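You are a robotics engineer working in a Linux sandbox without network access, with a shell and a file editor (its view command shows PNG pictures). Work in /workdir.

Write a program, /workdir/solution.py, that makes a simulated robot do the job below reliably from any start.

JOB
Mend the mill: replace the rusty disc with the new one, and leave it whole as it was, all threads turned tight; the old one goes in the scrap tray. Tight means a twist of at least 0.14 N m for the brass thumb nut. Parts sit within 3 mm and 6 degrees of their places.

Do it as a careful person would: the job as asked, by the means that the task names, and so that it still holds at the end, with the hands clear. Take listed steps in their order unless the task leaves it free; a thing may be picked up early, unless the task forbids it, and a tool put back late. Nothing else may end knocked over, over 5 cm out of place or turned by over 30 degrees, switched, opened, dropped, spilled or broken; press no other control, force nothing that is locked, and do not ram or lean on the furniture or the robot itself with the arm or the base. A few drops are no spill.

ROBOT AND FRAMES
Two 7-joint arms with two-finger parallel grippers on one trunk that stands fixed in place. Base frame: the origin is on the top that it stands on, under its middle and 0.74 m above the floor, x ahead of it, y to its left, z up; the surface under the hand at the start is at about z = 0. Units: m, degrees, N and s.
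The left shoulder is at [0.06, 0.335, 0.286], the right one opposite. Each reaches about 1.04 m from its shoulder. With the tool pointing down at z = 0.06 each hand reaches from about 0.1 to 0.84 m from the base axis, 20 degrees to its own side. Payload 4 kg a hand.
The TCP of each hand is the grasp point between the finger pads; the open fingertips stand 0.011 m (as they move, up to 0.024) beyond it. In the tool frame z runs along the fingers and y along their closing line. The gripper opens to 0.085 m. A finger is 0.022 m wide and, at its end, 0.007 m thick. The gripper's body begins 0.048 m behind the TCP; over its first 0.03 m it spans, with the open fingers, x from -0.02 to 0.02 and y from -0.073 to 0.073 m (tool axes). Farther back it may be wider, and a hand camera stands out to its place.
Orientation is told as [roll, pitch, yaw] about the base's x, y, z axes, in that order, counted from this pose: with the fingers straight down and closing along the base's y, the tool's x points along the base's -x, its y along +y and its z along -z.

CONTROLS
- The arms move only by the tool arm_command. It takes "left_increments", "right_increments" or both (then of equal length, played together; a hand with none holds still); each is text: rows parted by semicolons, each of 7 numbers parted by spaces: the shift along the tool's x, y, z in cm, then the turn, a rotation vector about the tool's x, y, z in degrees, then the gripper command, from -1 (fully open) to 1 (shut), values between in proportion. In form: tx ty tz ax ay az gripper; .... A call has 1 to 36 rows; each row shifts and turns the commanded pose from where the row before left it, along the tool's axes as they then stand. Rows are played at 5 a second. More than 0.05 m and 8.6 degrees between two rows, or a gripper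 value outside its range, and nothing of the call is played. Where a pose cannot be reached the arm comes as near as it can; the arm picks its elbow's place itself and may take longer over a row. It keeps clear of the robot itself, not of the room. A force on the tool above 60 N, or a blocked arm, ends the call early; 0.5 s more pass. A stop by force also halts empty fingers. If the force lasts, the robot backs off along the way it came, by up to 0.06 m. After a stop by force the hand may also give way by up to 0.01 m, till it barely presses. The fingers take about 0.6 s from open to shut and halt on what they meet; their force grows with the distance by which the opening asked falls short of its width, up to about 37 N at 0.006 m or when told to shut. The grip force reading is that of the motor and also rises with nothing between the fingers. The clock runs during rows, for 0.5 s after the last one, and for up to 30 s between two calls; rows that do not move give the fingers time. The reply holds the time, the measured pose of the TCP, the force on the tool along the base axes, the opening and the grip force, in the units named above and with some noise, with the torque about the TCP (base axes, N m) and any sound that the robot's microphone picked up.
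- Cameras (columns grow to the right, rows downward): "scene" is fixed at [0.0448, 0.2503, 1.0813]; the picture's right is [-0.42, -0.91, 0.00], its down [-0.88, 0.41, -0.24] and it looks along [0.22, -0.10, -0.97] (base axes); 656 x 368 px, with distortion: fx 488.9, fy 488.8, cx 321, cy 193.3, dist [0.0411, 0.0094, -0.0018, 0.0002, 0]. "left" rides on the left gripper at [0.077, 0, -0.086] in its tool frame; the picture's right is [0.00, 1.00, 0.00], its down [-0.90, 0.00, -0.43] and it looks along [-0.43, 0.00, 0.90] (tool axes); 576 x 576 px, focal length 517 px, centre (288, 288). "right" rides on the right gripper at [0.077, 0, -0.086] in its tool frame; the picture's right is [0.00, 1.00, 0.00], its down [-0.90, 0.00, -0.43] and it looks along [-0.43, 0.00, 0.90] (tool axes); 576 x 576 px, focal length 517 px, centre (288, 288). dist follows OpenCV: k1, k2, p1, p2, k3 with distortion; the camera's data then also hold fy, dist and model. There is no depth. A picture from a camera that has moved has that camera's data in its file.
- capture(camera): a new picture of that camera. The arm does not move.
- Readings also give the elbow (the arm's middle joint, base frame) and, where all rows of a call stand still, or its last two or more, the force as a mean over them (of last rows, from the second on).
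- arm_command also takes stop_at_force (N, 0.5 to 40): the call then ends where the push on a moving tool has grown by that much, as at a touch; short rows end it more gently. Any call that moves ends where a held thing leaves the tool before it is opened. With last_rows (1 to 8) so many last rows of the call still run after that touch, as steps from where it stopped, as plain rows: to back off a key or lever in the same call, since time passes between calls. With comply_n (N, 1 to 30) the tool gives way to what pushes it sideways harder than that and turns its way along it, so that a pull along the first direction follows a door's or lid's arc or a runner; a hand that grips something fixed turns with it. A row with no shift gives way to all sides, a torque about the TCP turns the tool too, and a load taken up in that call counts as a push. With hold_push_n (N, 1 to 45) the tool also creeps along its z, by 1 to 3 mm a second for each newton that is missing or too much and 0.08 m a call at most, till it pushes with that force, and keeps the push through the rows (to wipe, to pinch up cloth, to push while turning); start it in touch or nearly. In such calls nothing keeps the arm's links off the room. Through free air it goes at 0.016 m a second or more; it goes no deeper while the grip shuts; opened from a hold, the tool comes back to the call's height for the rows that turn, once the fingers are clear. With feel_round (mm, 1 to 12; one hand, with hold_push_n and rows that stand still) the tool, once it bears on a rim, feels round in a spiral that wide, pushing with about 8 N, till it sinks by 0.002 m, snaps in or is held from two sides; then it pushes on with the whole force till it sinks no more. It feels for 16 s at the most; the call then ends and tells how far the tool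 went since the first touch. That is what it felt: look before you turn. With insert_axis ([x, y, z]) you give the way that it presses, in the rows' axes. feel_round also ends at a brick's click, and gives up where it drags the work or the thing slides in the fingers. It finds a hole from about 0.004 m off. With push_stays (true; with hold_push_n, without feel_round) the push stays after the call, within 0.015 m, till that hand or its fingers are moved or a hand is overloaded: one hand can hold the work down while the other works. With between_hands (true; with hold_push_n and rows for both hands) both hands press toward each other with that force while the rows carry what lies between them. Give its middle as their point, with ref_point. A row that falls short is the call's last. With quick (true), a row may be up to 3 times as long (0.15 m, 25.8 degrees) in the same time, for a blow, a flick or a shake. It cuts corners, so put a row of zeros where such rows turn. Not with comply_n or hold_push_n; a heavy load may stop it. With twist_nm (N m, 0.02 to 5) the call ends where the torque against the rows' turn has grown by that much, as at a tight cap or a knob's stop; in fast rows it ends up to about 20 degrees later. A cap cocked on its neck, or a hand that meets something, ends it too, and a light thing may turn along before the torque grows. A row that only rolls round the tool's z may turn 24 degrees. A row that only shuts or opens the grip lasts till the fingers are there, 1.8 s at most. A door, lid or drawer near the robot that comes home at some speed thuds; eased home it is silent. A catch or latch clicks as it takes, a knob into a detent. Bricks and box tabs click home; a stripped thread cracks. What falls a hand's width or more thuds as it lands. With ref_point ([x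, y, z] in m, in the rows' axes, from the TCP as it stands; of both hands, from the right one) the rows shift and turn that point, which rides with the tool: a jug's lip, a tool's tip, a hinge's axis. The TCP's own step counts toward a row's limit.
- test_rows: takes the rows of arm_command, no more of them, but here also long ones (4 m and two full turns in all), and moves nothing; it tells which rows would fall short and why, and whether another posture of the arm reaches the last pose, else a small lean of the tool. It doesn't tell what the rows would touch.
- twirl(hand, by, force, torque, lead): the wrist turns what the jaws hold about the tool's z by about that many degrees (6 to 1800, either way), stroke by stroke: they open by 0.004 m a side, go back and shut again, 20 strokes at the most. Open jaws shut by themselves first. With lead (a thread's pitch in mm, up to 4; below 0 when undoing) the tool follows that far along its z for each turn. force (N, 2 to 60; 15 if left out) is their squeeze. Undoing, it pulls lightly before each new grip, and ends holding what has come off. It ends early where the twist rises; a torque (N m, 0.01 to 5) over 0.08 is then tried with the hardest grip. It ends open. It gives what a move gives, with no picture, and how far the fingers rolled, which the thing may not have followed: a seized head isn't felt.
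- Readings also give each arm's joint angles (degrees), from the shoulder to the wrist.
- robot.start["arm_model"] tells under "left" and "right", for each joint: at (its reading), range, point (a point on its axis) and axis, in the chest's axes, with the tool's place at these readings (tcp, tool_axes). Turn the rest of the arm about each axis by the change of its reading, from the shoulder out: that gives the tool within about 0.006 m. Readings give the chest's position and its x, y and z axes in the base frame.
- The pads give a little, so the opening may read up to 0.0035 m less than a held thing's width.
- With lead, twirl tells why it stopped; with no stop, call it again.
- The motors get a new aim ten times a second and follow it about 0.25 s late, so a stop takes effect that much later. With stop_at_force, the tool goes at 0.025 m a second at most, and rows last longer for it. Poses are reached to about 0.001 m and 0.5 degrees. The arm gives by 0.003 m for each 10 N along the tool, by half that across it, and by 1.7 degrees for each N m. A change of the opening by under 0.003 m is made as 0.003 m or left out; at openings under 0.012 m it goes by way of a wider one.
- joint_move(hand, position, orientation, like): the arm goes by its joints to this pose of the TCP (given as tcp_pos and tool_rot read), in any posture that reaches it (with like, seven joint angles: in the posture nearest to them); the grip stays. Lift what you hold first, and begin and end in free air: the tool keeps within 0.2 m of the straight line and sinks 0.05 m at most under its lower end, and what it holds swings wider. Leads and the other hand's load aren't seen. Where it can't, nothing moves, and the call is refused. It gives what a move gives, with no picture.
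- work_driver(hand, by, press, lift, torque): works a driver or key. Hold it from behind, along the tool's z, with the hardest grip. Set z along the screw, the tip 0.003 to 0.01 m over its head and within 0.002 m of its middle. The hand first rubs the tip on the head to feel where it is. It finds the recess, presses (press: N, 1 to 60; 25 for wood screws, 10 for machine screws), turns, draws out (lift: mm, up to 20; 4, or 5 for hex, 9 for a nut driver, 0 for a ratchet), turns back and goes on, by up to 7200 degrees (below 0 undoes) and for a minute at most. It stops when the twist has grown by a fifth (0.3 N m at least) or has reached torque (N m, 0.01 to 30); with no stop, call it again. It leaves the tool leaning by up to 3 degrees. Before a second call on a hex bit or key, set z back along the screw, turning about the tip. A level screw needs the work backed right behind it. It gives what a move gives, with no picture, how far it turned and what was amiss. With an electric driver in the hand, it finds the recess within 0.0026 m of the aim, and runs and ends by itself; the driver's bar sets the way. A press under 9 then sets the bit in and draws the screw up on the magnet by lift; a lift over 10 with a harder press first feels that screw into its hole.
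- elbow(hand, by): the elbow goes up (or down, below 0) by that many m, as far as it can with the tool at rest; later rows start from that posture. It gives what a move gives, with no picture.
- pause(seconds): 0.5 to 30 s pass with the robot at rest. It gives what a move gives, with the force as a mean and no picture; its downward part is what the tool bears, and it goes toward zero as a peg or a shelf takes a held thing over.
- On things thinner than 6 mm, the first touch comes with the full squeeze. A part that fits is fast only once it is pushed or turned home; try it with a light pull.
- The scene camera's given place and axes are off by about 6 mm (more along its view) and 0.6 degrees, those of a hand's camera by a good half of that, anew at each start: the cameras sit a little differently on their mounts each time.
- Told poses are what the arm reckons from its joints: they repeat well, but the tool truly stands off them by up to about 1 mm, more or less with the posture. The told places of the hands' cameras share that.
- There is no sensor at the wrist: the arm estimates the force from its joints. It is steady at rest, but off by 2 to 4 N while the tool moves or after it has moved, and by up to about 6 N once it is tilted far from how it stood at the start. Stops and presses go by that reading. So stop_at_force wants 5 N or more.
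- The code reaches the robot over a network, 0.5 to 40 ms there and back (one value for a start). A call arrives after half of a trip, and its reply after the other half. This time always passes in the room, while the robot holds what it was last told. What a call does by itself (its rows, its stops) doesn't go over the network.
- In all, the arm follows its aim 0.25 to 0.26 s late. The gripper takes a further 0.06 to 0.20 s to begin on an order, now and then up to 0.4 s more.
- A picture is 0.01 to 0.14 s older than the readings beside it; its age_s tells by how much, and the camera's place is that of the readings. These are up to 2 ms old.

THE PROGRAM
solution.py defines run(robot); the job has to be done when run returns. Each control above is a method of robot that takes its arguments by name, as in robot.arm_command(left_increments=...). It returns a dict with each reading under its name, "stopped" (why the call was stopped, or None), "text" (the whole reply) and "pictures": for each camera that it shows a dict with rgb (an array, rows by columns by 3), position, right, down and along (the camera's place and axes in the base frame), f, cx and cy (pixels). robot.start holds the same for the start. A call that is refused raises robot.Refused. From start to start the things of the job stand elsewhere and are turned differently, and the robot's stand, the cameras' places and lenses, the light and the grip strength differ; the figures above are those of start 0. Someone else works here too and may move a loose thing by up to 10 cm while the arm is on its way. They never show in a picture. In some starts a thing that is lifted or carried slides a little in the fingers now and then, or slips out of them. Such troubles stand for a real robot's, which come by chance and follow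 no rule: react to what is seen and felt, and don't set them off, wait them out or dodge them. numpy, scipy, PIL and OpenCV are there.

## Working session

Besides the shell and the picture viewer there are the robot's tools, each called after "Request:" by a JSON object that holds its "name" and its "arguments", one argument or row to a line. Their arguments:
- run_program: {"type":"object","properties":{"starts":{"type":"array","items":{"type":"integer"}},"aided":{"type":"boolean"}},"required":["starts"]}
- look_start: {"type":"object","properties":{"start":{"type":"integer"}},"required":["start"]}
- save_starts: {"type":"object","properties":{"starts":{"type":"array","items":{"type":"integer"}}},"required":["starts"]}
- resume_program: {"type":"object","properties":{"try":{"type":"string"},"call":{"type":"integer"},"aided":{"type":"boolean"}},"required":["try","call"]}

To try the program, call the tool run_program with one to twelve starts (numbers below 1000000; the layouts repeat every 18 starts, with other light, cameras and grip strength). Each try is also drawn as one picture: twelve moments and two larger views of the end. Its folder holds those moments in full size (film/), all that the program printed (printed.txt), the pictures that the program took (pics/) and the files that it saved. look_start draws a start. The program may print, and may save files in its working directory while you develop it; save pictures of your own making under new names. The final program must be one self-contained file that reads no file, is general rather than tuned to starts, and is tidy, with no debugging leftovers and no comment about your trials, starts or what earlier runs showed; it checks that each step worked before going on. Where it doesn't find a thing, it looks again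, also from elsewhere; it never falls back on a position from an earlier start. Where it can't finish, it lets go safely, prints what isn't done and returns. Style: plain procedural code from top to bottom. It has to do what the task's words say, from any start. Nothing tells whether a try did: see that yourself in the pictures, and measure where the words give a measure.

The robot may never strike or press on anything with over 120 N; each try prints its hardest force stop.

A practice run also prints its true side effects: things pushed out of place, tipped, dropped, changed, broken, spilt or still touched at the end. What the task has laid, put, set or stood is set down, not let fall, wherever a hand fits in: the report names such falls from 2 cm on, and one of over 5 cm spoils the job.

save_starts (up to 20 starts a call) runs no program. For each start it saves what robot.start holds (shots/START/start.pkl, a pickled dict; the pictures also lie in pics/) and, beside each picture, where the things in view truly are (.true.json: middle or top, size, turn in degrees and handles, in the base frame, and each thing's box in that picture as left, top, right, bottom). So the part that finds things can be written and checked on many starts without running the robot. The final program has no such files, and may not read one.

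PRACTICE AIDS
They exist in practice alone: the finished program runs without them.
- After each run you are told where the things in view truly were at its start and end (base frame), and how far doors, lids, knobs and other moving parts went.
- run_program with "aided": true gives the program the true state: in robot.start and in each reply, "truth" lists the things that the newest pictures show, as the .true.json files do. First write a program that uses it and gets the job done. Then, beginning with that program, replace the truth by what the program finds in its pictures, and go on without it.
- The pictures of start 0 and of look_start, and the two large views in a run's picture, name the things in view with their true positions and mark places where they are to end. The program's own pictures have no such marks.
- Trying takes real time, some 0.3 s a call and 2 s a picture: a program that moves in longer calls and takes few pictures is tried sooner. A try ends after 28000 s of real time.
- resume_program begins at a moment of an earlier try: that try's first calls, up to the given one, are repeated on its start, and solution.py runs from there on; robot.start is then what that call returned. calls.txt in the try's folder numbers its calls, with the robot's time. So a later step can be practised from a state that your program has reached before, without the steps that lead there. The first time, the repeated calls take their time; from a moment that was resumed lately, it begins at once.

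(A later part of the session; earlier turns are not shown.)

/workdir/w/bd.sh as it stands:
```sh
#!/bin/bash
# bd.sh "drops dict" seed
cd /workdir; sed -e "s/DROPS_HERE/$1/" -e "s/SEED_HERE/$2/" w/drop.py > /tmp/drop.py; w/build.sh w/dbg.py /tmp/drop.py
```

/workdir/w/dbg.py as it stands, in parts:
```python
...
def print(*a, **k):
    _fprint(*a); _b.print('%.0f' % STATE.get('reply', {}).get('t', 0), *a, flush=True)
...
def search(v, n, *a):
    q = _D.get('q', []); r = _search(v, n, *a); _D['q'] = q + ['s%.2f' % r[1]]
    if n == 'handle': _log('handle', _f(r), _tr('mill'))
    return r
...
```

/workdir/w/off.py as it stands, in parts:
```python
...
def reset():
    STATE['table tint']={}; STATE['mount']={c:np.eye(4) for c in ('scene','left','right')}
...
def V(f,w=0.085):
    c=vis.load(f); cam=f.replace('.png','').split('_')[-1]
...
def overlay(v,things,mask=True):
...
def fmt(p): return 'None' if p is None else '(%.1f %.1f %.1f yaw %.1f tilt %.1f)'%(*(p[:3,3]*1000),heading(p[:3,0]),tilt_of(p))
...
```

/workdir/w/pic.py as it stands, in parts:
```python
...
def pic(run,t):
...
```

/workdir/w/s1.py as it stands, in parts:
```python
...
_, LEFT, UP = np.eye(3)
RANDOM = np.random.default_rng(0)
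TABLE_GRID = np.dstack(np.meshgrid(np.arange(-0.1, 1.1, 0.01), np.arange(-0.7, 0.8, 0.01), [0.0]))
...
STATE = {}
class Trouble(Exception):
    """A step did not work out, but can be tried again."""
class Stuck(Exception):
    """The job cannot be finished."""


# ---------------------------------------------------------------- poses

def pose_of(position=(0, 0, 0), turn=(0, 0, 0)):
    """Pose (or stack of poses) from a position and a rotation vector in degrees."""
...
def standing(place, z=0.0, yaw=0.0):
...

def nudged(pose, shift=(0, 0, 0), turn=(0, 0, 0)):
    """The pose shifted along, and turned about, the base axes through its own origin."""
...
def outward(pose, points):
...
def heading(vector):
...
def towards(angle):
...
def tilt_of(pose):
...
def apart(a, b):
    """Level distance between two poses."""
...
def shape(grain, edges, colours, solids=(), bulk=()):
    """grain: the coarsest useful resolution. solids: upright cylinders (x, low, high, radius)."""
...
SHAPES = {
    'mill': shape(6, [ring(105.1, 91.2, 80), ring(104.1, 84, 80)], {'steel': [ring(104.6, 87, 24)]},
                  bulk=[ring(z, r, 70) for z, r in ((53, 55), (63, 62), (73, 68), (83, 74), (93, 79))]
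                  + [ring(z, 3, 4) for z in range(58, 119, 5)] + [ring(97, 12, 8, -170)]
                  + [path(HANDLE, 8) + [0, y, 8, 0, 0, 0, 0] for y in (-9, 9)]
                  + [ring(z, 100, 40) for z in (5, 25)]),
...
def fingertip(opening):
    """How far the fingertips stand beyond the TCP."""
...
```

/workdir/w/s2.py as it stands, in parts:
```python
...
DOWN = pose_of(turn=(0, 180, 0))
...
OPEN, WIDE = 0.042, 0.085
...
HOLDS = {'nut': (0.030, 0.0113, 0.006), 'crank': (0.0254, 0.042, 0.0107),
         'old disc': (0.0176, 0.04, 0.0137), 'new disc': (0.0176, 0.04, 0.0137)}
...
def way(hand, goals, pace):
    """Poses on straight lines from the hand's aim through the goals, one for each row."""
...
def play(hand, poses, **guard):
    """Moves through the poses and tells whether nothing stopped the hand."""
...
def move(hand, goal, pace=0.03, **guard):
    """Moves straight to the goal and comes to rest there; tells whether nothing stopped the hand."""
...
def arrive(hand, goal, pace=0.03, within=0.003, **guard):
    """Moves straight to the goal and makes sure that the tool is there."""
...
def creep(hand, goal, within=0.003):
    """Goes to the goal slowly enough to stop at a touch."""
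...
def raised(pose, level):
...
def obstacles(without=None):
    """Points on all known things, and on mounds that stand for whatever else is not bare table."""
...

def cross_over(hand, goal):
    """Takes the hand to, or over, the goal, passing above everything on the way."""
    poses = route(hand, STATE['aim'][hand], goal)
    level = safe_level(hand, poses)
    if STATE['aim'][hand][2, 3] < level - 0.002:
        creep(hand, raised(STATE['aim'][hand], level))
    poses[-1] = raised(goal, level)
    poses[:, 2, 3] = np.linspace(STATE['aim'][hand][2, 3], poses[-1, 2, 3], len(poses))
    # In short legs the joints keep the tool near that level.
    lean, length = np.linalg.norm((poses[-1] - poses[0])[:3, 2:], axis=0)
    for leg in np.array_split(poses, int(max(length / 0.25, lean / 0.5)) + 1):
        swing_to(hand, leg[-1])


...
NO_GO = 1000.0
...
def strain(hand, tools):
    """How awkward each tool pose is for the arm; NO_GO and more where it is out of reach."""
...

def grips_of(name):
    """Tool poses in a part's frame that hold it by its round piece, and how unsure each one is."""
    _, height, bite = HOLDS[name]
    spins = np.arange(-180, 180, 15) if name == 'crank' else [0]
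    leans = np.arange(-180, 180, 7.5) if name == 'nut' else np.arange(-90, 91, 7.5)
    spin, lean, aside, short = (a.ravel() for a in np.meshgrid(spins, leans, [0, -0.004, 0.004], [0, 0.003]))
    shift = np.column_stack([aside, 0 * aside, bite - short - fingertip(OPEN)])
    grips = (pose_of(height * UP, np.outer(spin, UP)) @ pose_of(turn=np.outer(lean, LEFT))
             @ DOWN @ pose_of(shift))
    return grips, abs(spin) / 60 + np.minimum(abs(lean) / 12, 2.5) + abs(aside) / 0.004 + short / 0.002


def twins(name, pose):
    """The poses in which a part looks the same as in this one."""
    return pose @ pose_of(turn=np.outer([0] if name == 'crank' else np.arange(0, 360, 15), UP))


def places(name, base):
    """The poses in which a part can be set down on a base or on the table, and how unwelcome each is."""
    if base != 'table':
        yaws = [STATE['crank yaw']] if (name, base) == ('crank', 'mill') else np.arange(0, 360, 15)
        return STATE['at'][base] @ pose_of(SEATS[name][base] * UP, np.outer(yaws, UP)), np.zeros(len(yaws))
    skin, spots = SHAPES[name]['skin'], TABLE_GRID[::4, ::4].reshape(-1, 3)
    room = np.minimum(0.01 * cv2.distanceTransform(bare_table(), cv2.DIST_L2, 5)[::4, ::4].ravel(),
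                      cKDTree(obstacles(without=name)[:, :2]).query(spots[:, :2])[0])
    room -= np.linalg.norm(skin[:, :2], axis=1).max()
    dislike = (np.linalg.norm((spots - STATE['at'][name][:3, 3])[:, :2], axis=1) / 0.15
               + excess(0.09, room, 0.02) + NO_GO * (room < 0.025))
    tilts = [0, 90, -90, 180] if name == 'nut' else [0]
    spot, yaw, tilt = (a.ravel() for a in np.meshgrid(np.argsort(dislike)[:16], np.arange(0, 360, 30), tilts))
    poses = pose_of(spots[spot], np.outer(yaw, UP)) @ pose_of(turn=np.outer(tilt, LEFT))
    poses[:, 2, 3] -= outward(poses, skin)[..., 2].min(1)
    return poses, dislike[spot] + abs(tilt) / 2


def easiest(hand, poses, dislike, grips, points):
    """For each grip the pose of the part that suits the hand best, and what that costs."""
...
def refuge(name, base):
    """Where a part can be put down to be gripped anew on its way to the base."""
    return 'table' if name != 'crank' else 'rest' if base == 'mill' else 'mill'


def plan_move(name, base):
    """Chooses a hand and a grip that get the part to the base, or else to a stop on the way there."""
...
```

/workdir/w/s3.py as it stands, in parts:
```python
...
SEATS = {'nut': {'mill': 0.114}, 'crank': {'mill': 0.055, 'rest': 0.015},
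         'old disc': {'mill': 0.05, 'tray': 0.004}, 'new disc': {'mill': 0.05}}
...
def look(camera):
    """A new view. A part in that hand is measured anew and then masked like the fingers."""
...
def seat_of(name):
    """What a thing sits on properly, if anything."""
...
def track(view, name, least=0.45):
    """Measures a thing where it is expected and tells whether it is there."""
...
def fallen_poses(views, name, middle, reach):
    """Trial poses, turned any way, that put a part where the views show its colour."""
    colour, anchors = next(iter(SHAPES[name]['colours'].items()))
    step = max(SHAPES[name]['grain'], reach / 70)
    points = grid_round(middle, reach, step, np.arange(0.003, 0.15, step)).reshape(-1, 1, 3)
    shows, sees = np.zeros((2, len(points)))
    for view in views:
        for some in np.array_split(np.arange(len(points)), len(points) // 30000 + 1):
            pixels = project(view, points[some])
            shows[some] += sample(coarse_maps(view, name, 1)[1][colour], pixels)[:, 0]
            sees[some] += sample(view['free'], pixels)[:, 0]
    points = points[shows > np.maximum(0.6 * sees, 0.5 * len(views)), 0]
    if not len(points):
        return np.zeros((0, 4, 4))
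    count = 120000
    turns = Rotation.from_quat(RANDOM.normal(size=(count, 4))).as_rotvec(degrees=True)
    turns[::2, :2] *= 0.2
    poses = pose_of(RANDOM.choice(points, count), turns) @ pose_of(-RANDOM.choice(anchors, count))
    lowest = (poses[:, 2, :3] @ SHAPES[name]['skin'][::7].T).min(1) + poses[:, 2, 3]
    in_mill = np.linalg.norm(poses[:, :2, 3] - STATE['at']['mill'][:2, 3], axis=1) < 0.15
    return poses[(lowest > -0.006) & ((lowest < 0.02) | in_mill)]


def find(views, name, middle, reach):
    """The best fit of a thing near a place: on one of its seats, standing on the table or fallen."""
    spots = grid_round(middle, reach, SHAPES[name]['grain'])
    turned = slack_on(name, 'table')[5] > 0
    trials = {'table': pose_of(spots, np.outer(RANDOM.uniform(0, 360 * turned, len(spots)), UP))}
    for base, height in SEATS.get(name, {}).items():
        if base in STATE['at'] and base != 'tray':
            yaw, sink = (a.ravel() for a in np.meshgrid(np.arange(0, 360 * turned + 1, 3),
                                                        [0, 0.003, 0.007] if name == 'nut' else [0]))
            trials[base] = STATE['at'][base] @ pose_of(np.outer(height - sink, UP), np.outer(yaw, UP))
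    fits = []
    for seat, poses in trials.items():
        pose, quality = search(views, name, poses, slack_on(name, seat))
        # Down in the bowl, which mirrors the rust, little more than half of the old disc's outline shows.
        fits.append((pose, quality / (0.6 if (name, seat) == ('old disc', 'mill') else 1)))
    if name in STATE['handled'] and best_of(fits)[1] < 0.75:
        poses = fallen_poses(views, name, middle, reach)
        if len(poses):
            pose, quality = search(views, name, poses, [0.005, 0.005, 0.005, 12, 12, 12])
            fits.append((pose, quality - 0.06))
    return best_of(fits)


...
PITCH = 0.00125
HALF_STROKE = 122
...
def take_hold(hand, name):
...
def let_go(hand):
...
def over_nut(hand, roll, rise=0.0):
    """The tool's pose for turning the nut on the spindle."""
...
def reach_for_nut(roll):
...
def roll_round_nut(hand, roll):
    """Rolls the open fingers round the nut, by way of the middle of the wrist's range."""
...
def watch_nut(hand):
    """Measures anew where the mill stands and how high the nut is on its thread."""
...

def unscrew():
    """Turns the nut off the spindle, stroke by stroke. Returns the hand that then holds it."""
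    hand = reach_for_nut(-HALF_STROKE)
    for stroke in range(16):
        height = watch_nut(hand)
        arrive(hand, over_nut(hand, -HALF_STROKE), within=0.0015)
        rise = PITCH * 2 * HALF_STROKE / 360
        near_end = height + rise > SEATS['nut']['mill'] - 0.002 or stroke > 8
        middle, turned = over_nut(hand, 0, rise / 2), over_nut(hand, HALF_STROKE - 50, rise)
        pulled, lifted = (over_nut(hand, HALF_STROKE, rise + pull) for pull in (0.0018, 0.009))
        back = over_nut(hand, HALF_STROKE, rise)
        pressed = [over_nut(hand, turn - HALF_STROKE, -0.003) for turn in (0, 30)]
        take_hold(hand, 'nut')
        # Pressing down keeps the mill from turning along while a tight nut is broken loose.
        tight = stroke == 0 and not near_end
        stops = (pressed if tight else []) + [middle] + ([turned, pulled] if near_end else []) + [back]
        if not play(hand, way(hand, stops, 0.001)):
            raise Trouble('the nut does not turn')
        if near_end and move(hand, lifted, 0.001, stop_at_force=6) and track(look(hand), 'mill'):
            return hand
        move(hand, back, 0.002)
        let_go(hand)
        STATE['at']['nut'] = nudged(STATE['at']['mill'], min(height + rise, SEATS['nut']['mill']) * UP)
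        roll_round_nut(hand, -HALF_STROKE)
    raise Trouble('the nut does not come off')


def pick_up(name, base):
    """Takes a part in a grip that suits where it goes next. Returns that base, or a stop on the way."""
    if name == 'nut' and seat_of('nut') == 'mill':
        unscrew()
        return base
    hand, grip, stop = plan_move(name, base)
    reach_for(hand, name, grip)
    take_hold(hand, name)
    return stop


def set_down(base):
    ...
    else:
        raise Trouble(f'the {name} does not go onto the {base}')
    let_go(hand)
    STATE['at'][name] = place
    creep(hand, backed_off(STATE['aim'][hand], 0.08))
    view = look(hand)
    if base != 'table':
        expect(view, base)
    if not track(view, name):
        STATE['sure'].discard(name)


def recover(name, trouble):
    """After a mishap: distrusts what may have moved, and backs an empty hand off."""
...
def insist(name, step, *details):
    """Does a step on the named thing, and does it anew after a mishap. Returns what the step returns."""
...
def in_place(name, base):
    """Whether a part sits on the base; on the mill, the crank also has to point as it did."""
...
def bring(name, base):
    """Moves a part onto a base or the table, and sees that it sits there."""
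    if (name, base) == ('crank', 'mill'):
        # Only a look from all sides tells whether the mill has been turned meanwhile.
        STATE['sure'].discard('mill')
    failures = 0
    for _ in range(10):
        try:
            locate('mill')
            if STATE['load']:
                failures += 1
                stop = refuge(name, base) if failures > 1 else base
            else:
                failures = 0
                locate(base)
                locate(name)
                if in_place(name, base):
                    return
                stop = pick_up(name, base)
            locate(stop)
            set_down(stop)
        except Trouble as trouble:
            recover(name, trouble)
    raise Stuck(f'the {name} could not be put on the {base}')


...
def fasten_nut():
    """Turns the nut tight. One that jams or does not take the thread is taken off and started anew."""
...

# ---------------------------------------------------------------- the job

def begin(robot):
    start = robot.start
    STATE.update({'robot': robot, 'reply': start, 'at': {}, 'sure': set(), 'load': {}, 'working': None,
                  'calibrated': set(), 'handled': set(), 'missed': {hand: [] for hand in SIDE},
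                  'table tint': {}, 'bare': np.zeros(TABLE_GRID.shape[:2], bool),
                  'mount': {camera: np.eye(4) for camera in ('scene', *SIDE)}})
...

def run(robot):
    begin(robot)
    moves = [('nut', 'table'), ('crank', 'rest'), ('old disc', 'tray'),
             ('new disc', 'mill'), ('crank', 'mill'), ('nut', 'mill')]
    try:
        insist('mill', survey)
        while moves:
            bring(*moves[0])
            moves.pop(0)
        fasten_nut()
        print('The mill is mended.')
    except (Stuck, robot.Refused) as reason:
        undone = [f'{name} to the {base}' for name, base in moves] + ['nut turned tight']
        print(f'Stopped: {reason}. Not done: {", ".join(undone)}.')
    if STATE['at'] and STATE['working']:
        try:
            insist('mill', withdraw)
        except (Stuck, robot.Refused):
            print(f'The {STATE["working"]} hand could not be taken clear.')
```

View /tmp/m.png

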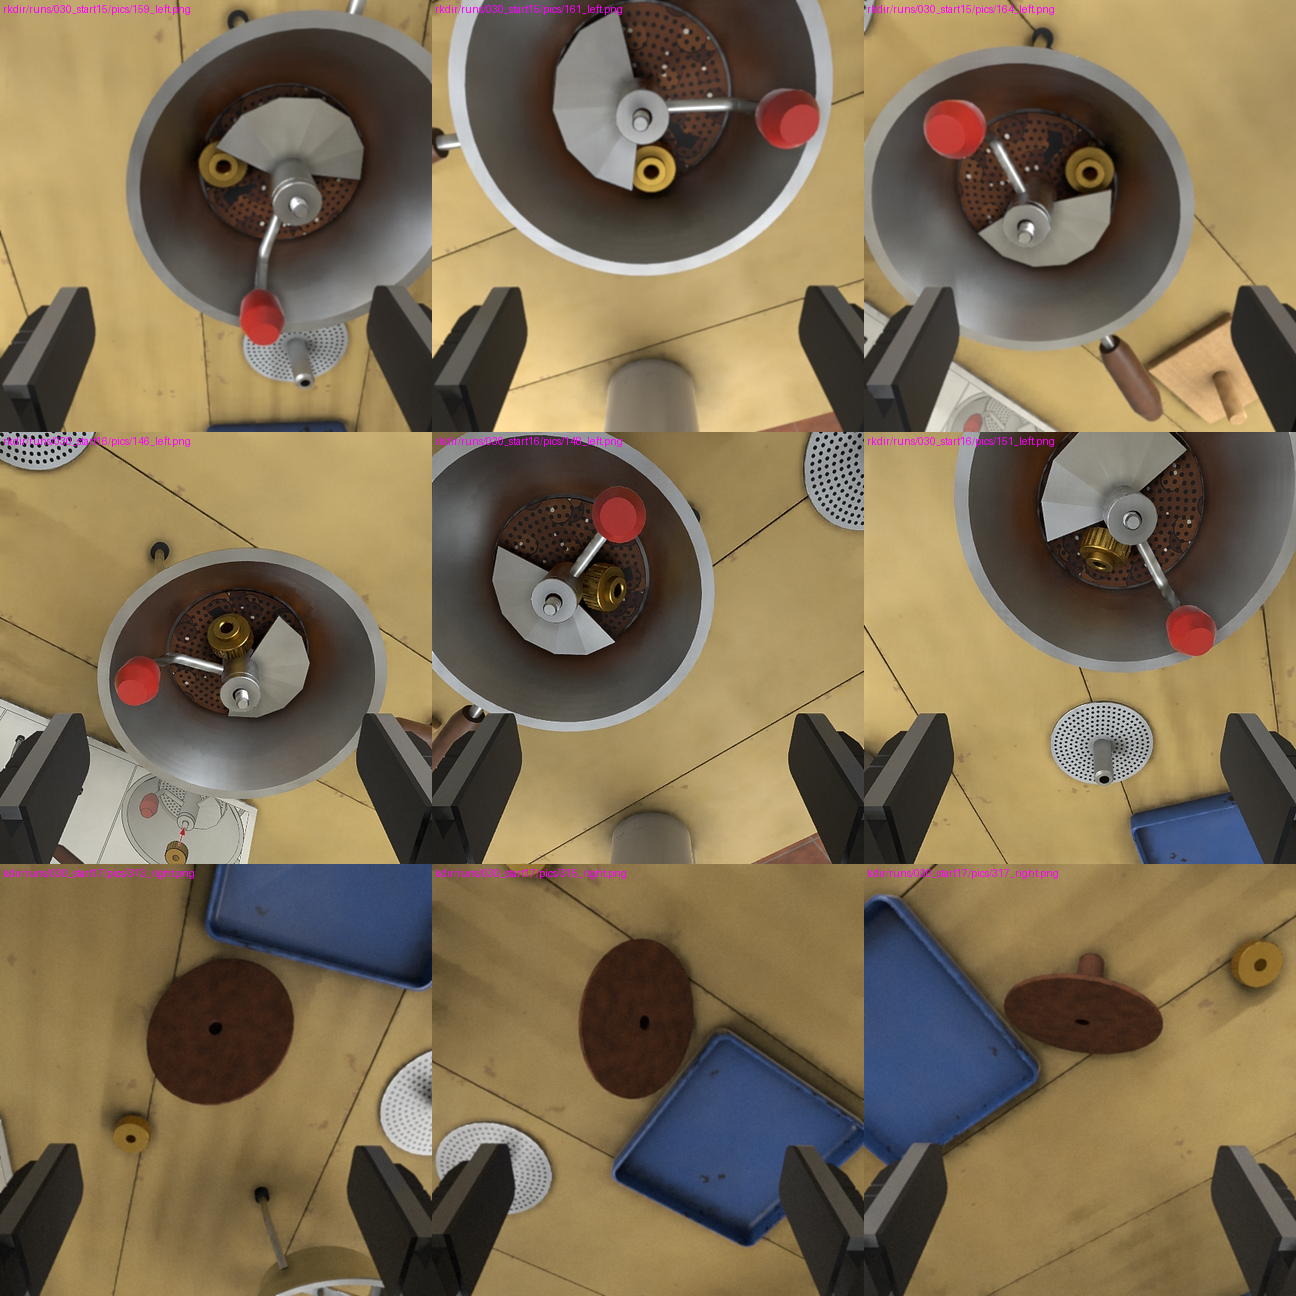

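```bash
cd /workdir; cp w/s2.py w/s2.bak7; cp w/s3.py w/s3.bak7; python3 - <<'E'
import re
s=open('w/s3.py').read()
old=s[s.index("def unscrew():"):s.index("def pick_up(")]
new='''def first_stroke(hand, loose):
    """Where the fingers first take the nut to undo it, and the poses that lead from there into the stroke."""
    if loose:
        # A nut that has dropped onto the spindle sticks until it has been turned in a little.
        return [over_nut(hand, 90 - HALF_STROKE), over_nut(hand, -HALF_STROKE, -PITCH / 4)]
    # Pressing down keeps the mill from turning along while a tight nut is broken loose.
    return [over_nut(hand, turn - HALF_STROKE, rise) for turn, rise in ((0, 0), (0, -0.003), (30, -0.003))]


def unscrew():
    """Turns the nut off the spindle, stroke by stroke. Returns the hand that then holds it."""
    hand = reach_for_nut(-HALF_STROKE)
    for stroke in range(16):
        height = watch_nut(hand)
        rise = PITCH * 2 * HALF_STROKE / 360
        near_end = height + rise > SEATS['nut']['mill'] - 0.002 or stroke > 8
        start, *stops = [over_nut(hand, -HALF_STROKE)] if stroke else first_stroke(hand, near_end)
        middle, turned = over_nut(hand, 0, rise / 2), over_nut(hand, HALF_STROKE - 50, rise)
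        back, pulled, lifted = (over_nut(hand, HALF_STROKE, rise + pull) for pull in (0, 0.0018, 0.009))
        stops += [middle, turned, pulled, back] if near_end else [middle, back]
        arrive(hand, start, within=0.0015)
        take_hold(hand, 'nut')
        if not play(hand, way(hand, stops, 0.001)):
            raise Trouble('the nut does not turn')
        if near_end and move(hand, lifted, 0.001, stop_at_force=6) and track(look(hand), 'mill'):
            return hand
        move(hand, back, 0.002)
        let_go(hand)
        STATE['at']['nut'] = nudged(STATE['at']['mill'], min(height + rise, SEATS['nut']['mill']) * UP)
        roll_round_nut(hand, -HALF_STROKE)
    raise Trouble('the nut does not come off')


'''
s=s.replace(old,new)
s=s.replace("""    turns[::2, :2] *= 0.2
    poses = pose_of(RANDOM.choice(points, count), turns) @ pose_of(-RANDOM.choice(anchors, count))
""","""    turns[count // 3:, :2] *= 0.2
    poses = pose_of(RANDOM.choice(points, count), turns)
    poses[::3] = poses[::3] @ DOWN
    poses = poses @ pose_of(-RANDOM.choice(anchors, count))
""")
s=s.replace("""        poses = fallen_poses(views, name, middle, reach)
        if len(poses):
            pose, quality = search(views, name, poses, [0.005, 0.005, 0.005, 12, 12, 12])
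            fits.append((pose, quality - 0.06))
""","""        poses = fallen_poses(views, name, middle, reach)
        lie = tilt_of(poses) // 45
        for kind in np.unique(lie):
            pose, quality = search(views, name, poses[lie == kind], [0.005, 0.005, 0.005, 12, 12, 12])
            fits.append((pose, quality - 0.06))
""")
open('w/s3.py','w').write(s)
s=open('w/s2.py').read()
s=s.replace('''def cross_over(hand, goal):''','''def climb(hand, level):
    """Takes the hand straight up to a height, giving up as much of its lean as the wrist needs."""
    top = raised(STATE['aim'][hand], level)
    axis = towards(heading(top[:3, 2]) + 90)
    tops = nudged(top, turn=np.outer(np.linspace(0, 180 - tilt_of(top), 10), axis))
    creep(hand, tops[(strain(hand, tops) < NO_GO).argmax()])


def cross_over(hand, goal):''')
s=s.replace("        creep(hand, raised(STATE['aim'][hand], level))\n","        climb(hand, level)\n")
open('w/s2.py','w').write(s)
E
cat > w/p3.py <<'E'
exec(open('/workdir/w/off.py').read())
_o,_t=opening_of,tool_pose
exec(open('/workdir/w/s2.py').read()); exec(open('/workdir/w/s3.py').read())
opening_of,tool_pose=_o,_t
import pic
def case(run,ts,cam,sh,tu,name,mill,spot,n=3):
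    reset(); STATE['mount'][cam]=pose_of(np.array(sh)/1000,tu); STATE['at']={'mill':standing(np.array(mill)/1000)}; STATE['handled']={name}
    vs=[V(pic.pic(run,t)[0]) for t in ts]
    for i in range(n):
        t0=time.time(); p,q=find(vs,name,np.array(spot)/1000,0.15); print(run,name,fmt(p),'%.2f'%q,'%.1fs'%(time.time()-t0))
    return np.hstack([overlay(v,[(name,p)]) for v in vs])
if __name__=='__main__':
    a=case('030_start15',(301.4,307.7,313.9),'left',[-5.11,-0.99,0.03],[-0.21,0.19,0.1],'nut',(349.4,218.5),(311,226,50))
    a=case('030_start15',(282.6,288.8,295.1),'left',[-5.11,-0.99,0.03],[-0.21,0.19,0.1],'nut',(349.4,218.5),(330,182,50))
    b=case('030_start16',(270.0,276.2,282.5),'left',[-1.81,0.97,-1.09],[0.23,-0.17,-0.07],'nut',(354.7,171.7),(316,131,50))
    c=case('030_start17',(640.5,646.8,653.0),'right',[0.06,-0.24,-1.88],[-0.09,-0.11,-0.06],'old disc',(264.8,121.9),(419,-100,50))
    top=pose_of([0,0,0],[0,0,33])@pose_of(turn=[0,130,0]); axis = towards(heading(top[:3, 2]) + 90)
    print(tilt_of(nudged(top, turn=np.outer(np.linspace(0, 180 - tilt_of(top), 10), axis))))
E
python3 w/p3.py
```

```text
030_start15 nut (311.1 227.9 70.4 yaw 114.1 tilt 179.7) 0.67 10.8s
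030_start15 nut (311.1 228.0 70.3 yaw 163.6 tilt 179.5) 0.68 10.5s
030_start15 nut (311.1 228.0 70.4 yaw 121.0 tilt 179.8) 0.67 10.6s
030_start15 nut (311.0 228.0 70.2 yaw -142.1 tilt 178.3) 0.67 11.2s
030_start15 nut (311.0 228.0 70.3 yaw 82.9 tilt 178.5) 0.66 11.1s
030_start15 nut (311.0 228.0 70.2 yaw 14.9 tilt 177.8) 0.68 11.1s
030_start16 nut (331.9 146.8 75.2 yaw -91.3 tilt 123.7) 0.66 12.0s
030_start16 nut (331.8 146.7 75.4 yaw -40.3 tilt 122.7) 0.67 11.1s
030_start16 nut (331.9 146.7 75.3 yaw -113.5 tilt 124.4) 0.66 10.6s
030_start17 old disc (419.2 -99.0 39.4 yaw -149.0 tilt 133.0) 0.69 4.9s
030_start17 old disc (419.2 -98.9 39.2 yaw 23.0 tilt 132.9) 0.69 4.8s
030_start17 old disc (419.2 -99.0 39.4 yaw -69.3 tilt 133.0) 0.66 4.6s
[130.         135.55555556 141.11111111 146.66666667 152.22222222
 157.77777778 163.33333333 168.88888889 174.44444444 179.99999915]
```

```bash
cd /workdir; cat w/p2.py | head -50; cat w/p1.py | head -30
```

```text
exec(open('/workdir/w/p1.py').read().split("name='old disc'")[0])
STATE['missed']={'left':[],'right':[]}
def fk(hand,q):
    s=SIDE[hand]; p=pose_of(STATE['shoulder'][hand])
    for a,ax,l in zip(q.T,(-s*UP,LEFT,s*UP,LEFT,s*UP,LEFT,s*UP),(0,UPPER_ARM,0,FOREARM,0,WRIST_TO_TCP,0)): p=p@pose_of(turn=np.outer(a,ax))@pose_of(l*UP)
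    return p@pose_of(turn=180*UP)
for h,q in (('left',[-9,30,-61,120,35,49,83]),('left',[54,5,31,138,-4,36,-114]),('right',[69,32,47,101,-27,58,-82]),('right',[-37,52,-85,127,47,26,20])):
    q=np.array([q],float); T=fk(h,q)[0]; s=SIDE[h]
    j=np.insert(posture(h,T),2,0)*[-s,1,s,1,s,1,-s]
    P=fk(h,np.linspace(q[0],j,11))
    print(np.round(T[:3,3],3),np.round(j),'dev',np.round((P[:,:3,3]-T[:3,3])[5]*1000),np.abs(P[-1]-T).max())
    G=nudged(pointing_down(h,np.array([.4,0,.2]),70),turn=[20,10,0]); R=route(h,T,G); print(np.abs(R[0]-T).max(),np.abs(R[-1]-G).max(), posture(h,pointing_down(h,np.array([.4,0,.2]),70)).round())
import time; t=time.time()
name='old disc'; hand='right'; STATE['bare'][np.abs(TABLE_GRID[...,:2]-[.309,-.18]).max(-1)<.085]=False
grips,doubts=grips_of(name)
starts,costs=easiest(hand,twins(name,STATE['at'][name]),0.0,grips,obstacles())
ends,more=easiest(hand,*places(name,'tray'),grips,obstacles(without=name))
i=np.argmin(costs+more+doubts); print(tilt_of(grips[i]),(costs+more+doubts)[i],time.time()-t)
t=time.time(); grips,doubts=grips_of('nut'); easiest(hand,*places('nut','table'),grips,obstacles(without='nut')); print(time.time()-t)
exec(open('/workdir/w/s1.py').read()); exec(open('/workdir/w/s2.py').read()); exec(open('/workdir/w/s3.py').read())
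mill=standing([.2637,.2309],0,-95.5)
STATE.update(at={'mill':mill,'old disc':nudged(mill,[0,0,.05]),'tray':standing([.309,-.18],0,-90),'new disc':standing([.352,0]),'rest':standing([.32,.495],0,-90),'crank':standing([.32,.495],.015,-150),'nut':standing([.18,.02])},
 bare=np.ones(TABLE_GRID.shape[:2],bool),shoulder={'left':np.array([.06,.335,.286]),'right':np.array([.06,-.335,.286])},working='right',sure=set())
name='old disc'; hand='right'
grips,doubts=grips_of(name)
starts,costs=easiest(hand,twins(name,STATE['at'][name]),0.0,grips,obstacles())
ends,more=easiest(hand,*places(name,'tray'),grips,obstacles(without=name))
for g,d,c,m,s,e in zip(grips,doubts,costs,more,starts,ends):
    if c<NO_GO: print(np.round(g[:3,3]*1000,1),'%.0f'%tilt_of(g),'d %.1f c %.1f m %.1f'%(d,c,m), 'strain %.1f %.1f'%(strain(hand,s@g),strain(hand,e@g)))
```

```bash
cd /workdir; python3 - <<'E'
s=open('w/s2.py').read()
old=s[s.index("def grips_of(name):"):s.index("def twins(")]
new='''def grips_of(name):
    """Tool poses in a part's frame that hold it by its round piece, and how unsure each one is."""
    _, height, bite = HOLDS[name]
    spins = np.arange(-180, 180, 15) if name == 'crank' else [0]
    leans = np.arange(-180, 180, 7.5) if name == 'nut' else np.arange(-105, 106, 7.5)
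    lows = [0, 0.016] if 'disc' in name else [0]
    spin, lean, low, aside, short = (
        a.ravel() for a in np.meshgrid(spins, leans, lows, [0, -0.004, 0.004], [0, 0.003]))
    shift = np.column_stack([aside, 0 * aside, bite - short - fingertip(OPEN)])
    grips = (pose_of(np.outer(height - low, UP), np.outer(spin, UP)) @ pose_of(turn=np.outer(lean, LEFT))
             @ DOWN @ pose_of(shift))
    return grips, (abs(spin) / 60 + np.minimum(abs(lean) / 12, 2.5) + low / 0.002 + abs(aside) / 0.004
                   + short / 0.002)


'''
s=s.replace(old,new)
s=s.replace("""    tilts = [0, 90, -90, 180] if name == 'nut' else [0]
""","""    # A disc that is let go while its rim touches the table tips onto its face.
    tilts = {'nut': [0, 90, -90, 180], 'crank': [0]}.get(name, [0, 30, -30, 45, -45])
""")
open('w/s2.py','w').write(s)
E
cat > w/p4.py <<'E'
import sys,time
from scipy.spatial import ConvexHull
exec(open('/workdir/w/s1.py').read()); exec(open('/workdir/w/s2.py').read()); exec(open('/workdir/w/s3.py').read())
make_room=lambda *a:None; in_reach=lambda *a:True
def world():
    mill=standing([.30,.2],0,-95.5)
    STATE.update(at={'mill':mill,'tray':standing([.309,-.18],0,-90),'rest':standing([.32,.495],0,-90)},missed={'left':[],'right':[]},
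     bare=np.ones(TABLE_GRID.shape[:2],bool),shoulder={'left':np.array([.06,.335,.286]),'right':np.array([.06,-.335,.286])},working='left',sure=set(),load={}); STATE['crank yaw']=30
def rests(name,com):
    sk=SHAPES[name]['skin']; h=ConvexHull(sk); out=[]
    d=-(h.equations[:,:3]@com+h.equations[:,3])
    for s,e,dd in zip(h.simplices,h.equations,d):
        p=com+dd*e[:3]; A=np.vstack([sk[s].T,np.ones(3)]); w=np.linalg.lstsq(A,np.append(p,1),rcond=None)[0]
        if (w>-1e-6).all() and not any(n@e[:3]>0.97 for n,_ in out): out.append((e[:3],dd))
    return out
name,base=sys.argv[1:3]
com={'crank':[0.002,0,0.028],'nut':[0,0,.0105]}.get(name,[0,0,.008])
rng=np.random.default_rng(0)
R=rests(name,np.array(com))
if name!='crank': R=list({int(np.degrees(np.arccos(-n[2]))/20):(n,d) for n,d in R}.values())
for n,d in R:
    print('down',n.round(2),'com h %.0f'%(d*1000))
    for k in range(int(sys.argv[3])):
        world(); P=np.eye(4); P[:3,:3]=Rotation.align_vectors([[0,0,-1]],[n])[0].as_matrix()
        spot=[(.45,.05),(.36,.36),(.2,-.02),(.48,.25)][k%4]
        P=standing(spot,0,rng.uniform(0,360))@P; P[2,3]-=outward(P,SHAPES[name]['skin'])[:,2].min(); STATE['at'][name]=P
        t=time.time()
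        try:
            h,g,stop=plan_move(name,base); T=STATE['at'][name]@g
            e,c=easiest(h,*places(name,stop),g[None],obstacles(without=name))
            print('  ',spot,'tilt %.0f'%tilt_of(P),h,stop,'grip lean %.0f'%(180-tilt_of(g)),np.round(g[:3,3]*1000),'tool lean %.0f'%(180-tilt_of(T)),'-> %.0f part tilt %.0f'%(180-tilt_of(e[0]@g),tilt_of(e[0])),'%.0fs'%(time.time()-t))
        except Trouble as e: print('  ',spot,'tilt %.0f'%tilt_of(P),'NONE','%.0fs'%(time.time()-t))
E
python3 w/p4.py 'old disc' tray 8; python3 w/p4.py crank rest 4;  python3 w/p4.py nut mill 4
```

```text
down [-0.19  0.71  0.68] com h 35
   (0.45, 0.05) tilt 133 right table grip lean 82 [-10.   0.  25.] tool lean 50 -> 52 part tilt 30 0s
   (0.36, 0.36) tilt 133 NONE 0s
   (0.2, -0.02) tilt 133 right table grip lean 68 [-13.   0.  41.] tool lean 65 -> 38 part tilt 30 0s
   (0.48, 0.25) tilt 133 left table grip lean 82 [-13.   0.  26.] tool lean 52 -> 53 part tilt 30 0s
   (0.45, 0.05) tilt 133 left table grip lean 75 [-13.   0.  39.] tool lean 58 -> 45 part tilt 30 0s
   (0.36, 0.36) tilt 133 left table grip lean 75 [-12.   0.  27.] tool lean 59 -> 45 part tilt 30 0s
   (0.2, -0.02) tilt 133 right table grip lean 82 [-13.   0.  26.] tool lean 52 -> 52 part tilt 30 0s
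   (0.48, 0.25) tilt 133 NONE 0s
down [-0.  0.  1.] com h 42
   (0.45, 0.05) tilt 180 NONE 0s
   (0.36, 0.36) tilt 180 NONE 0s
   (0.2, -0.02) tilt 180 NONE 0s
   (0.48, 0.25) tilt 180 NONE 0s
   (0.45, 0.05) tilt 180 NONE 0s
   (0.36, 0.36) tilt 180 NONE 0s
   (0.2, -0.02) tilt 180 NONE 0s
   (0.48, 0.25) tilt 180 NONE 0s
down [ 0.  0. -1.] com h 8
   (0.45, 0.05) tilt 0 right tray grip lean 0 [-0.  0. 50.] tool lean 0 -> 0 part tilt 0 1s
   (0.36, 0.36) tilt 0 left tray grip lean 0 [-0.  0. 50.] tool lean 0 -> 0 part tilt 0 1s
   (0.2, -0.02) tilt 0 right tray grip lean 0 [-0.  0. 50.] tool lean 0 -> 0 part tilt 0 1s
   (0.48, 0.25) tilt 0 left tray grip lean 0 [-0.  0. 50.] tool lean 0 -> 0 part tilt 0 1s
   (0.45, 0.05) tilt 0 right tray grip lean 0 [-0.  0. 50.] tool lean 0 -> 0 part tilt 0 1s
   (0.36, 0.36) tilt 0 left tray grip lean 0 [-0.  0. 50.] tool lean 0 -> 0 part tilt 0 1s
   (0.2, -0.02) tilt 0 right tray grip lean 0 [-0.  0. 50.] tool lean 0 -> 0 part tilt 0 1s
   (0.48, 0.25) tilt 0 left tray grip lean 0 [-0.  0. 50.] tool lean 0 -> 0 part tilt 0 1s
down [ 0.69  0.11 -0.71] com h 27
   (0.45, 0.05) tilt 45 left rest grip lean 8 [-2.  0. 55.] tool lean 38 -> 8 part tilt 0 0s
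   (0.36, 0.36) tilt 45 left rest grip lean 8 [-1.  1. 55.] tool lean 39 -> 8 part tilt 0 0s
   (0.2, -0.02) tilt 45 left rest grip lean 0 [-0. -0. 55.] tool lean 45 -> 0 part tilt 0 0s
   (0.48, 0.25) tilt 45 left rest grip lean 8 [-1. -1. 55.] tool lean 39 -> 8 part tilt 0 0s
down [ 0.65  0.39 -0.66] com h 27
   (0.45, 0.05) tilt 49 left rest grip lean 22 [-5.  0. 54.] tool lean 31 -> 22 part tilt 0 0s
   (0.36, 0.36) tilt 49 left rest grip lean 0 [-0.  0. 55.] tool lean 49 -> 0 part tilt 0 0s
   (0.2, -0.02) tilt 49 left rest grip lean 8 [-2.  0. 55.] tool lean 44 -> 8 part tilt 0 0s
   (0.48, 0.25) tilt 49 left rest grip lean 8 [-2.  0. 55.] tool lean 43 -> 8 part tilt 0 0s
down [ 0.56 -0.61 -0.56] com h 25
   (0.45, 0.05) tilt 56 left rest grip lean 45 [-6.  6. 51.] tool lean 11 -> 45 part tilt 0 0s
   (0.36, 0.36) tilt 56 left rest grip lean 38 [-2.  7. 52.] tool lean 27 -> 38 part tilt 0 0s
   (0.2, -0.02) tilt 56 left rest grip lean 15 [-2.  3. 54.] tool lean 42 -> 15 part tilt 0 0s
   (0.48, 0.25) tilt 56 left rest grip lean 15 [-3.  0. 54.] tool lean 47 -> 15 part tilt 0 0s
down [ 0.69 -0.14 -0.71] com h 27
   (0.45, 0.05) tilt 45 left rest grip lean 22 [-3.  3. 54.] tool lean 28 -> 22 part tilt 0 0s
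   (0.36, 0.36) tilt 45 left rest grip lean 0 [-0. -0. 55.] tool lean 45 -> 0 part tilt 0 0s
   (0.2, -0.02) tilt 45 left rest grip lean 0 [-0.  0. 55.] tool lean 45 -> 0 part tilt 0 0s
   (0.48, 0.25) tilt 45 left rest grip lean 0 [-0. -0. 55.] tool lean 45 -> 0 part tilt 0 0s
down [-0.72 -0.08  0.69] com h 27
   (0.45, 0.05) tilt 133 NONE 0s
   (0.36, 0.36) tilt 133 NONE 0s
   (0.2, -0.02) tilt 133 NONE 0s
   (0.48, 0.25) tilt 133 NONE 0s
down [-0.59 -0.37  0.72] com h 27
   (0.45, 0.05) tilt 136 NONE 0s
   (0.36, 0.36) tilt 136 NONE 0s
   (0.2, -0.02) tilt 136 NONE 0s
   (0.48, 0.25) tilt 136 NONE 0s
down [-0.54  0.56  0.63] com h 26
   (0.45, 0.05) tilt 129 NONE 0s
   (0.36, 0.36) tilt 129 NONE 0s
   (0.2, -0.02) tilt 129 NONE 0s
   (0.48, 0.25) tilt 129 NONE 0s
down [-0.45  0.05  0.89] com h 28
   (0.45, 0.05) tilt 153 NONE 0s
   (0.36, 0.36) tilt 153 NONE 0s
   (0.2, -0.02) tilt 153 NONE 0s
   (0.48, 0.25) tilt 153 NONE 0s
down [-0.7   0.28  0.66] com h 27
   (0.45, 0.05) tilt 131 NONE 0s
   (0.36, 0.36) tilt 131 NONE 0s
   (0.2, -0.02) tilt 131 NONE 0s
   (0.48, 0.25) tilt 131 NONE 0s
down [-0.28  0.74  0.61] com h 25
   (0.45, 0.05) tilt 128 NONE 0s
   (0.36, 0.36) tilt 128 NONE 0s
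   (0.2, -0.02) tilt 128 NONE 0s
   (0.48, 0.25) tilt 128 NONE 0s
down [-0.36 -0.56  0.75] com h 27
   (0.45, 0.05) tilt 138 NONE 0s
   (0.36, 0.36) tilt 138 NONE 0s
   (0.2, -0.02) tilt 138 NONE 0s
   (0.48, 0.25) tilt 138 NONE 0s
down [-0.  0. -1.] com h 28
   (0.45, 0.05) tilt 0 left rest grip lean 0 [-0.  0. 55.] tool lean 0 -> 0 part tilt 0 0s
   (0.36, 0.36) tilt 0 left rest grip lean 0 [ 0.  0. 55.] tool lean 0 -> 0 part tilt 0 0s
   (0.2, -0.02) tilt 0 left rest grip lean 0 [-0.  0. 55.] tool lean 0 -> 0 part tilt 0 0s
   (0.48, 0.25) tilt 0 left rest grip lean 0 [-0.  0. 55.] tool lean 0 -> 0 part tilt 0 0s
down [ 0.43  0.91 -0.  ] com h 38
   (0.45, 0.05) tilt 90 left rest grip lean 60 [-0. -9. 52.] tool lean 38 -> 60 part tilt 0 0s
   (0.36, 0.36) tilt 90 left rest grip lean 45 [-8. -4. 51.] tool lean 55 -> 45 part tilt 0 0s
   (0.2, -0.02) tilt 90 left rest grip lean 53 [-9. -5. 50.] tool lean 49 -> 53 part tilt 0 0s
   (0.48, 0.25) tilt 90 left rest grip lean 60 [-0. -9. 52.] tool lean 38 -> 60 part tilt 0 0s
down [ 0.18  0.98 -0.  ] com h 15
   (0.45, 0.05) tilt 90 left mill grip lean 60 [17.  0. 17.] tool lean 30 -> 60 part tilt 0 0s
   (0.36, 0.36) tilt 90 left table grip lean 105 [-17.   0.   7.] tool lean 16 -> 15 part tilt 90 0s
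   (0.2, -0.02) tilt 90 right mill grip lean 60 [17.  0. 17.] tool lean 30 -> 60 part tilt 0 0s
   (0.48, 0.25) tilt 90 left mill grip lean 60 [-17.   0.  17.] tool lean 30 -> 60 part tilt 0 1s
down [-0.  0.  1.] com h 8
   (0.45, 0.05) tilt 180 left table grip lean 180 [ 0.  0. -9.] tool lean 0 -> 0 part tilt 180 0s
   (0.36, 0.36) tilt 180 left table grip lean 172 [ 3.  0. -9.] tool lean 8 -> 8 part tilt 180 0s
   (0.2, -0.02) tilt 180 left table grip lean 180 [ 0.  0. -9.] tool lean 0 -> 0 part tilt 180 0s
   (0.48, 0.25) tilt 180 left table grip lean 180 [ 0.  0. -9.] tool lean 0 -> 0 part tilt 180 0s
down [ 0. -0. -1.] com h 10
   (0.45, 0.05) tilt 0 left mill grip lean 0 [-0.  0. 29.] tool lean 0 -> 0 part tilt 0 0s
   (0.36, 0.36) tilt 0 left mill grip lean 8 [-3.  0. 32.] tool lean 7 -> 8 part tilt 0 0s
   (0.2, -0.02) tilt 0 left mill grip lean 0 [-0.  0. 29.] tool lean 0 -> 0 part tilt 0 0s
   (0.48, 0.25) tilt 0 left mill grip lean 0 [-0.  0. 29.] tool lean 0 -> 0 part tilt 0 0s
```

```bash
cd /workdir; python3 - <<'E'
s=open('w/s2.py').read()
old=s[s.index("def grips_of(name):"):s.index("def twins(")]
new='''def grips_of(name):
    """Tool poses in a part's frame that hold it by its round piece, and how unsure each one is."""
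    _, height, bite = HOLDS[name]
    spins = np.arange(-180, 180, 15) if name == 'crank' else [0]
    leans, lows, asides = np.arange(-105, 106, 7.5), [0, 0.016], [0, -0.004, 0.004]
    if name == 'nut':
        leans, lows, asides = np.arange(-180, 180, 7.5), [0], asides + [-0.008, 0.008]
    spin, lean, low, aside, short = (a.ravel() for a in np.meshgrid(spins, leans, lows, asides, [0, 0.003]))
    shift = np.column_stack([aside, 0 * aside, bite - short - fingertip(OPEN)])
    grips = (pose_of(np.outer(height - low, UP), np.outer(spin, UP)) @ pose_of(turn=np.outer(lean, LEFT))
             @ DOWN @ pose_of(shift))
    return grips, (abs(spin) / 60 + np.minimum(abs(lean) / 12, 2.5) + low / 0.001 + (aside / 0.004) ** 4
                   + short / 0.002)


'''
s=s.replace(old,new)
s=s.replace("""    # A disc that is let go while its rim touches the table tips onto its face.
    tilts = {'nut': [0, 90, -90, 180], 'crank': [0]}.get(name, [0, 30, -30, 45, -45])
""","""    # A part that has landed upside down is righted in stages, with a new grip after each.
    tilts = [0, 90, -90, 180] if name == 'nut' else [0, 30, -30, 45, -45]
""")
s=s.replace("""    return 'table' if name != 'crank' else 'rest' if base == 'mill' else 'mill'
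""","""    if name == 'crank' and tilt_of(STATE['at'][name]) < 100:
        return 'rest' if base == 'mill' else 'mill'
    return 'table'
""")
open('w/s2.py','w').write(s)
E
python3 w/p4.py crank rest 4 | grep -A4 -E "down .* 0\.[0-9]+ ?\]"|cut -c1-120;  python3 w/p4.py nut mill 4
```

```text
down [-0.72 -0.08  0.69] com h 27
   (0.45, 0.05) tilt 133 NONE 0s
   (0.36, 0.36) tilt 133 left table grip lean 97 [15.  0. 36.] tool lean 36 -> 52 part tilt 45 0s
   (0.2, -0.02) tilt 133 left table grip lean 97 [15.  0. 36.] tool lean 36 -> 52 part tilt 45 0s
   (0.48, 0.25) tilt 133 left table grip lean 97 [15.  0. 36.] tool lean 36 -> 52 part tilt 45 0s
down [-0.59 -0.37  0.72] com h 27
   (0.45, 0.05) tilt 136 left table grip lean 97 [15.  4. 24.] tool lean 41 -> 54 part tilt 45 0s
   (0.36, 0.36) tilt 136 NONE 0s
   (0.2, -0.02) tilt 136 right table grip lean 97 [15.  4. 24.] tool lean 41 -> 54 part tilt 45 0s
   (0.48, 0.25) tilt 136 left table grip lean 97 [15.  4. 24.] tool lean 41 -> 54 part tilt 45 0s
down [-0.54  0.56  0.63] com h 26
   (0.45, 0.05) tilt 129 NONE 0s
   (0.36, 0.36) tilt 129 NONE 0s
   (0.2, -0.02) tilt 129 NONE 0s
   (0.48, 0.25) tilt 129 NONE 0s
down [-0.45  0.05  0.89] com h 28
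   (0.45, 0.05) tilt 153 left table grip lean 98 [15.  0. 36.] tool lean 56 -> 53 part tilt 45 0s
   (0.36, 0.36) tilt 153 left table grip lean 98 [16.  4. 28.] tool lean 57 -> 54 part tilt 45 0s
   (0.2, -0.02) tilt 153 NONE 0s
   (0.48, 0.25) tilt 153 right table grip lean 90 [16.  0. 38.] tool lean 63 -> 45 part tilt 45 0s
down [-0.7   0.28  0.66] com h 27
   (0.45, 0.05) tilt 131 left table grip lean 97 [15. -4. 36.] tool lean 34 -> 54 part tilt 45 0s
   (0.36, 0.36) tilt 131 left table grip lean 97 [15. -4. 36.] tool lean 34 -> 54 part tilt 45 0s
   (0.2, -0.02) tilt 131 left table grip lean 97 [15. -4. 36.] tool lean 34 -> 54 part tilt 45 0s
   (0.48, 0.25) tilt 131 left table grip lean 97 [15. -4. 36.] tool lean 34 -> 54 part tilt 45 0s
down [-0.28  0.74  0.61] com h 25
   (0.45, 0.05) tilt 128 NONE 0s
   (0.36, 0.36) tilt 128 NONE 0s
   (0.2, -0.02) tilt 128 NONE 0s
   (0.48, 0.25) tilt 128 NONE 0s
down [-0.36 -0.56  0.75] com h 27
   (0.45, 0.05) tilt 138 NONE 0s
   (0.36, 0.36) tilt 138 left table grip lean 105 [15.  4. 22.] tool lean 48 -> 62 part tilt 45 0s
   (0.2, -0.02) tilt 138 right table grip lean 105 [15.  4. 22.] tool lean 48 -> 62 part tilt 45 0s
   (0.48, 0.25) tilt 138 left table grip lean 105 [15.  4. 22.] tool lean 48 -> 62 part tilt 45 0s
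down [ 0.18  0.98 -0.  ] com h 15
   (0.45, 0.05) tilt 90 left mill grip lean 60 [17.  0. 17.] tool lean 30 -> 60 part tilt 0 1s
   (0.36, 0.36) tilt 90 left table grip lean 105 [-17.   0.   7.] tool lean 16 -> 15 part tilt 90 0s
   (0.2, -0.02) tilt 90 right mill grip lean 60 [17.  0. 17.] tool lean 30 -> 60 part tilt 0 1s
   (0.48, 0.25) tilt 90 left mill grip lean 60 [-17.   0.  17.] tool lean 30 -> 60 part tilt 0 1s
down [-0.  0.  1.] com h 8
   (0.45, 0.05) tilt 180 right table grip lean 120 [-14.   0.  -6.] tool lean 60 -> 30 part tilt 90 0s
   (0.36, 0.36) tilt 180 left table grip lean 172 [ 3.  0. -9.] tool lean 8 -> 8 part tilt 180 0s
   (0.2, -0.02) tilt 180 left table grip lean 120 [-14.   0.  -6.] tool lean 60 -> 30 part tilt 90 0s
   (0.48, 0.25) tilt 180 left table grip lean 120 [-14.   0.  -6.] tool lean 60 -> 30 part tilt 90 0s
down [ 0. -0. -1.] com h 10
   (0.45, 0.05) tilt 0 left mill grip lean 0 [-0.  0. 29.] tool lean 0 -> 0 part tilt 0 1s
   (0.36, 0.36) tilt 0 left mill grip lean 8 [-3.  0. 32.] tool lean 7 -> 8 part tilt 0 0s
   (0.2, -0.02) tilt 0 left mill grip lean 0 [-0.  0. 29.] tool lean 0 -> 0 part tilt 0 1s
   (0.48, 0.25) tilt 0 left mill grip lean 0 [-0.  0. 29.] tool lean 0 -> 0 part tilt 0 1s
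```

```bash
cd /workdir; python3 - <<'E'
s=open('w/s1.py').read()
s=s.replace('''    """The job cannot be finished."""
''','''    """The job cannot be finished."""


class Buried(Stuck):
    """The nut has fallen into the bowl, and the fingers cannot get it out."""
''')
open('w/s1.py','w').write(s)
s=open('w/s3.py').read()
s=s.replace("""    if not track(view, name):
        STATE['sure'].discard(name)


def recover""","""    if not (seat_of(name) and track(view, name)):
        STATE['sure'].discard(name)


def recover""")
s=s.replace("""    failures = 0
    for _ in range(10):
        try:""","""    failures = 0
    for attempt in range(12):
        try:""")
s=s.replace("""                if in_place(name, base):
                    return
""","""                if in_place(name, base):
                    return
                if attempt > 2 and name == 'nut' and 0.015 < apart(STATE['at'][name], STATE['at']['mill']) < 0.07:
                    raise Buried('the nut lies out of reach in the bowl')
""")
old=s[s.index("def run(robot):"):s.index("    except (Stuck, robot.Refused) as reason:")]
new='''def unbury():
    """Takes the topmost part out of the mill to get at a nut that has fallen in."""
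    STATE['sure'].discard('nut')
    for name, base in (('crank', 'rest'), ('old disc', 'tray'), ('new disc', 'table')):
        if seat_of(name) == 'mill':
            return bring(name, base)
    raise Stuck('the nut cannot be got out of the bowl')


def run(robot):
    begin(robot)
    done = 0
    try:
        insist('mill', survey)
        while done < len(MOVES):
            try:
                bring(*MOVES[done])
                if done == len(MOVES) - 1:
                    fasten_nut()
                done += 1
            except Buried:
                done = 0
                unbury()
        print('The mill is mended.')
'''
s=s.replace(old,new)
s=s.replace("""        undone = [f'{name} to the {base}' for name, base in moves] + ['nut turned tight']
""","""        undone = [f'{name} to the {base}' for name, base in MOVES[done:]] + ['nut turned tight']
""")
s=s.replace("""# ---------------------------------------------------------------- the job

""","""# ---------------------------------------------------------------- the job

MOVES = [('nut', 'table'), ('crank', 'rest'), ('old disc', 'tray'),
         ('new disc', 'mill'), ('crank', 'mill'), ('nut', 'mill')]


""")
open('w/s3.py','w').write(s)
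E
w/bd.sh "{'nut>table': (1,'way'), 'crank>rest': (1,'way'), 'old disc>tray': (1,'way'), 'new disc>mill': (1,'way'), 'crank>mill': (1,'way'), 'nut>mill': (1,'way')}" 1
```

```text
1507 solution.py
```

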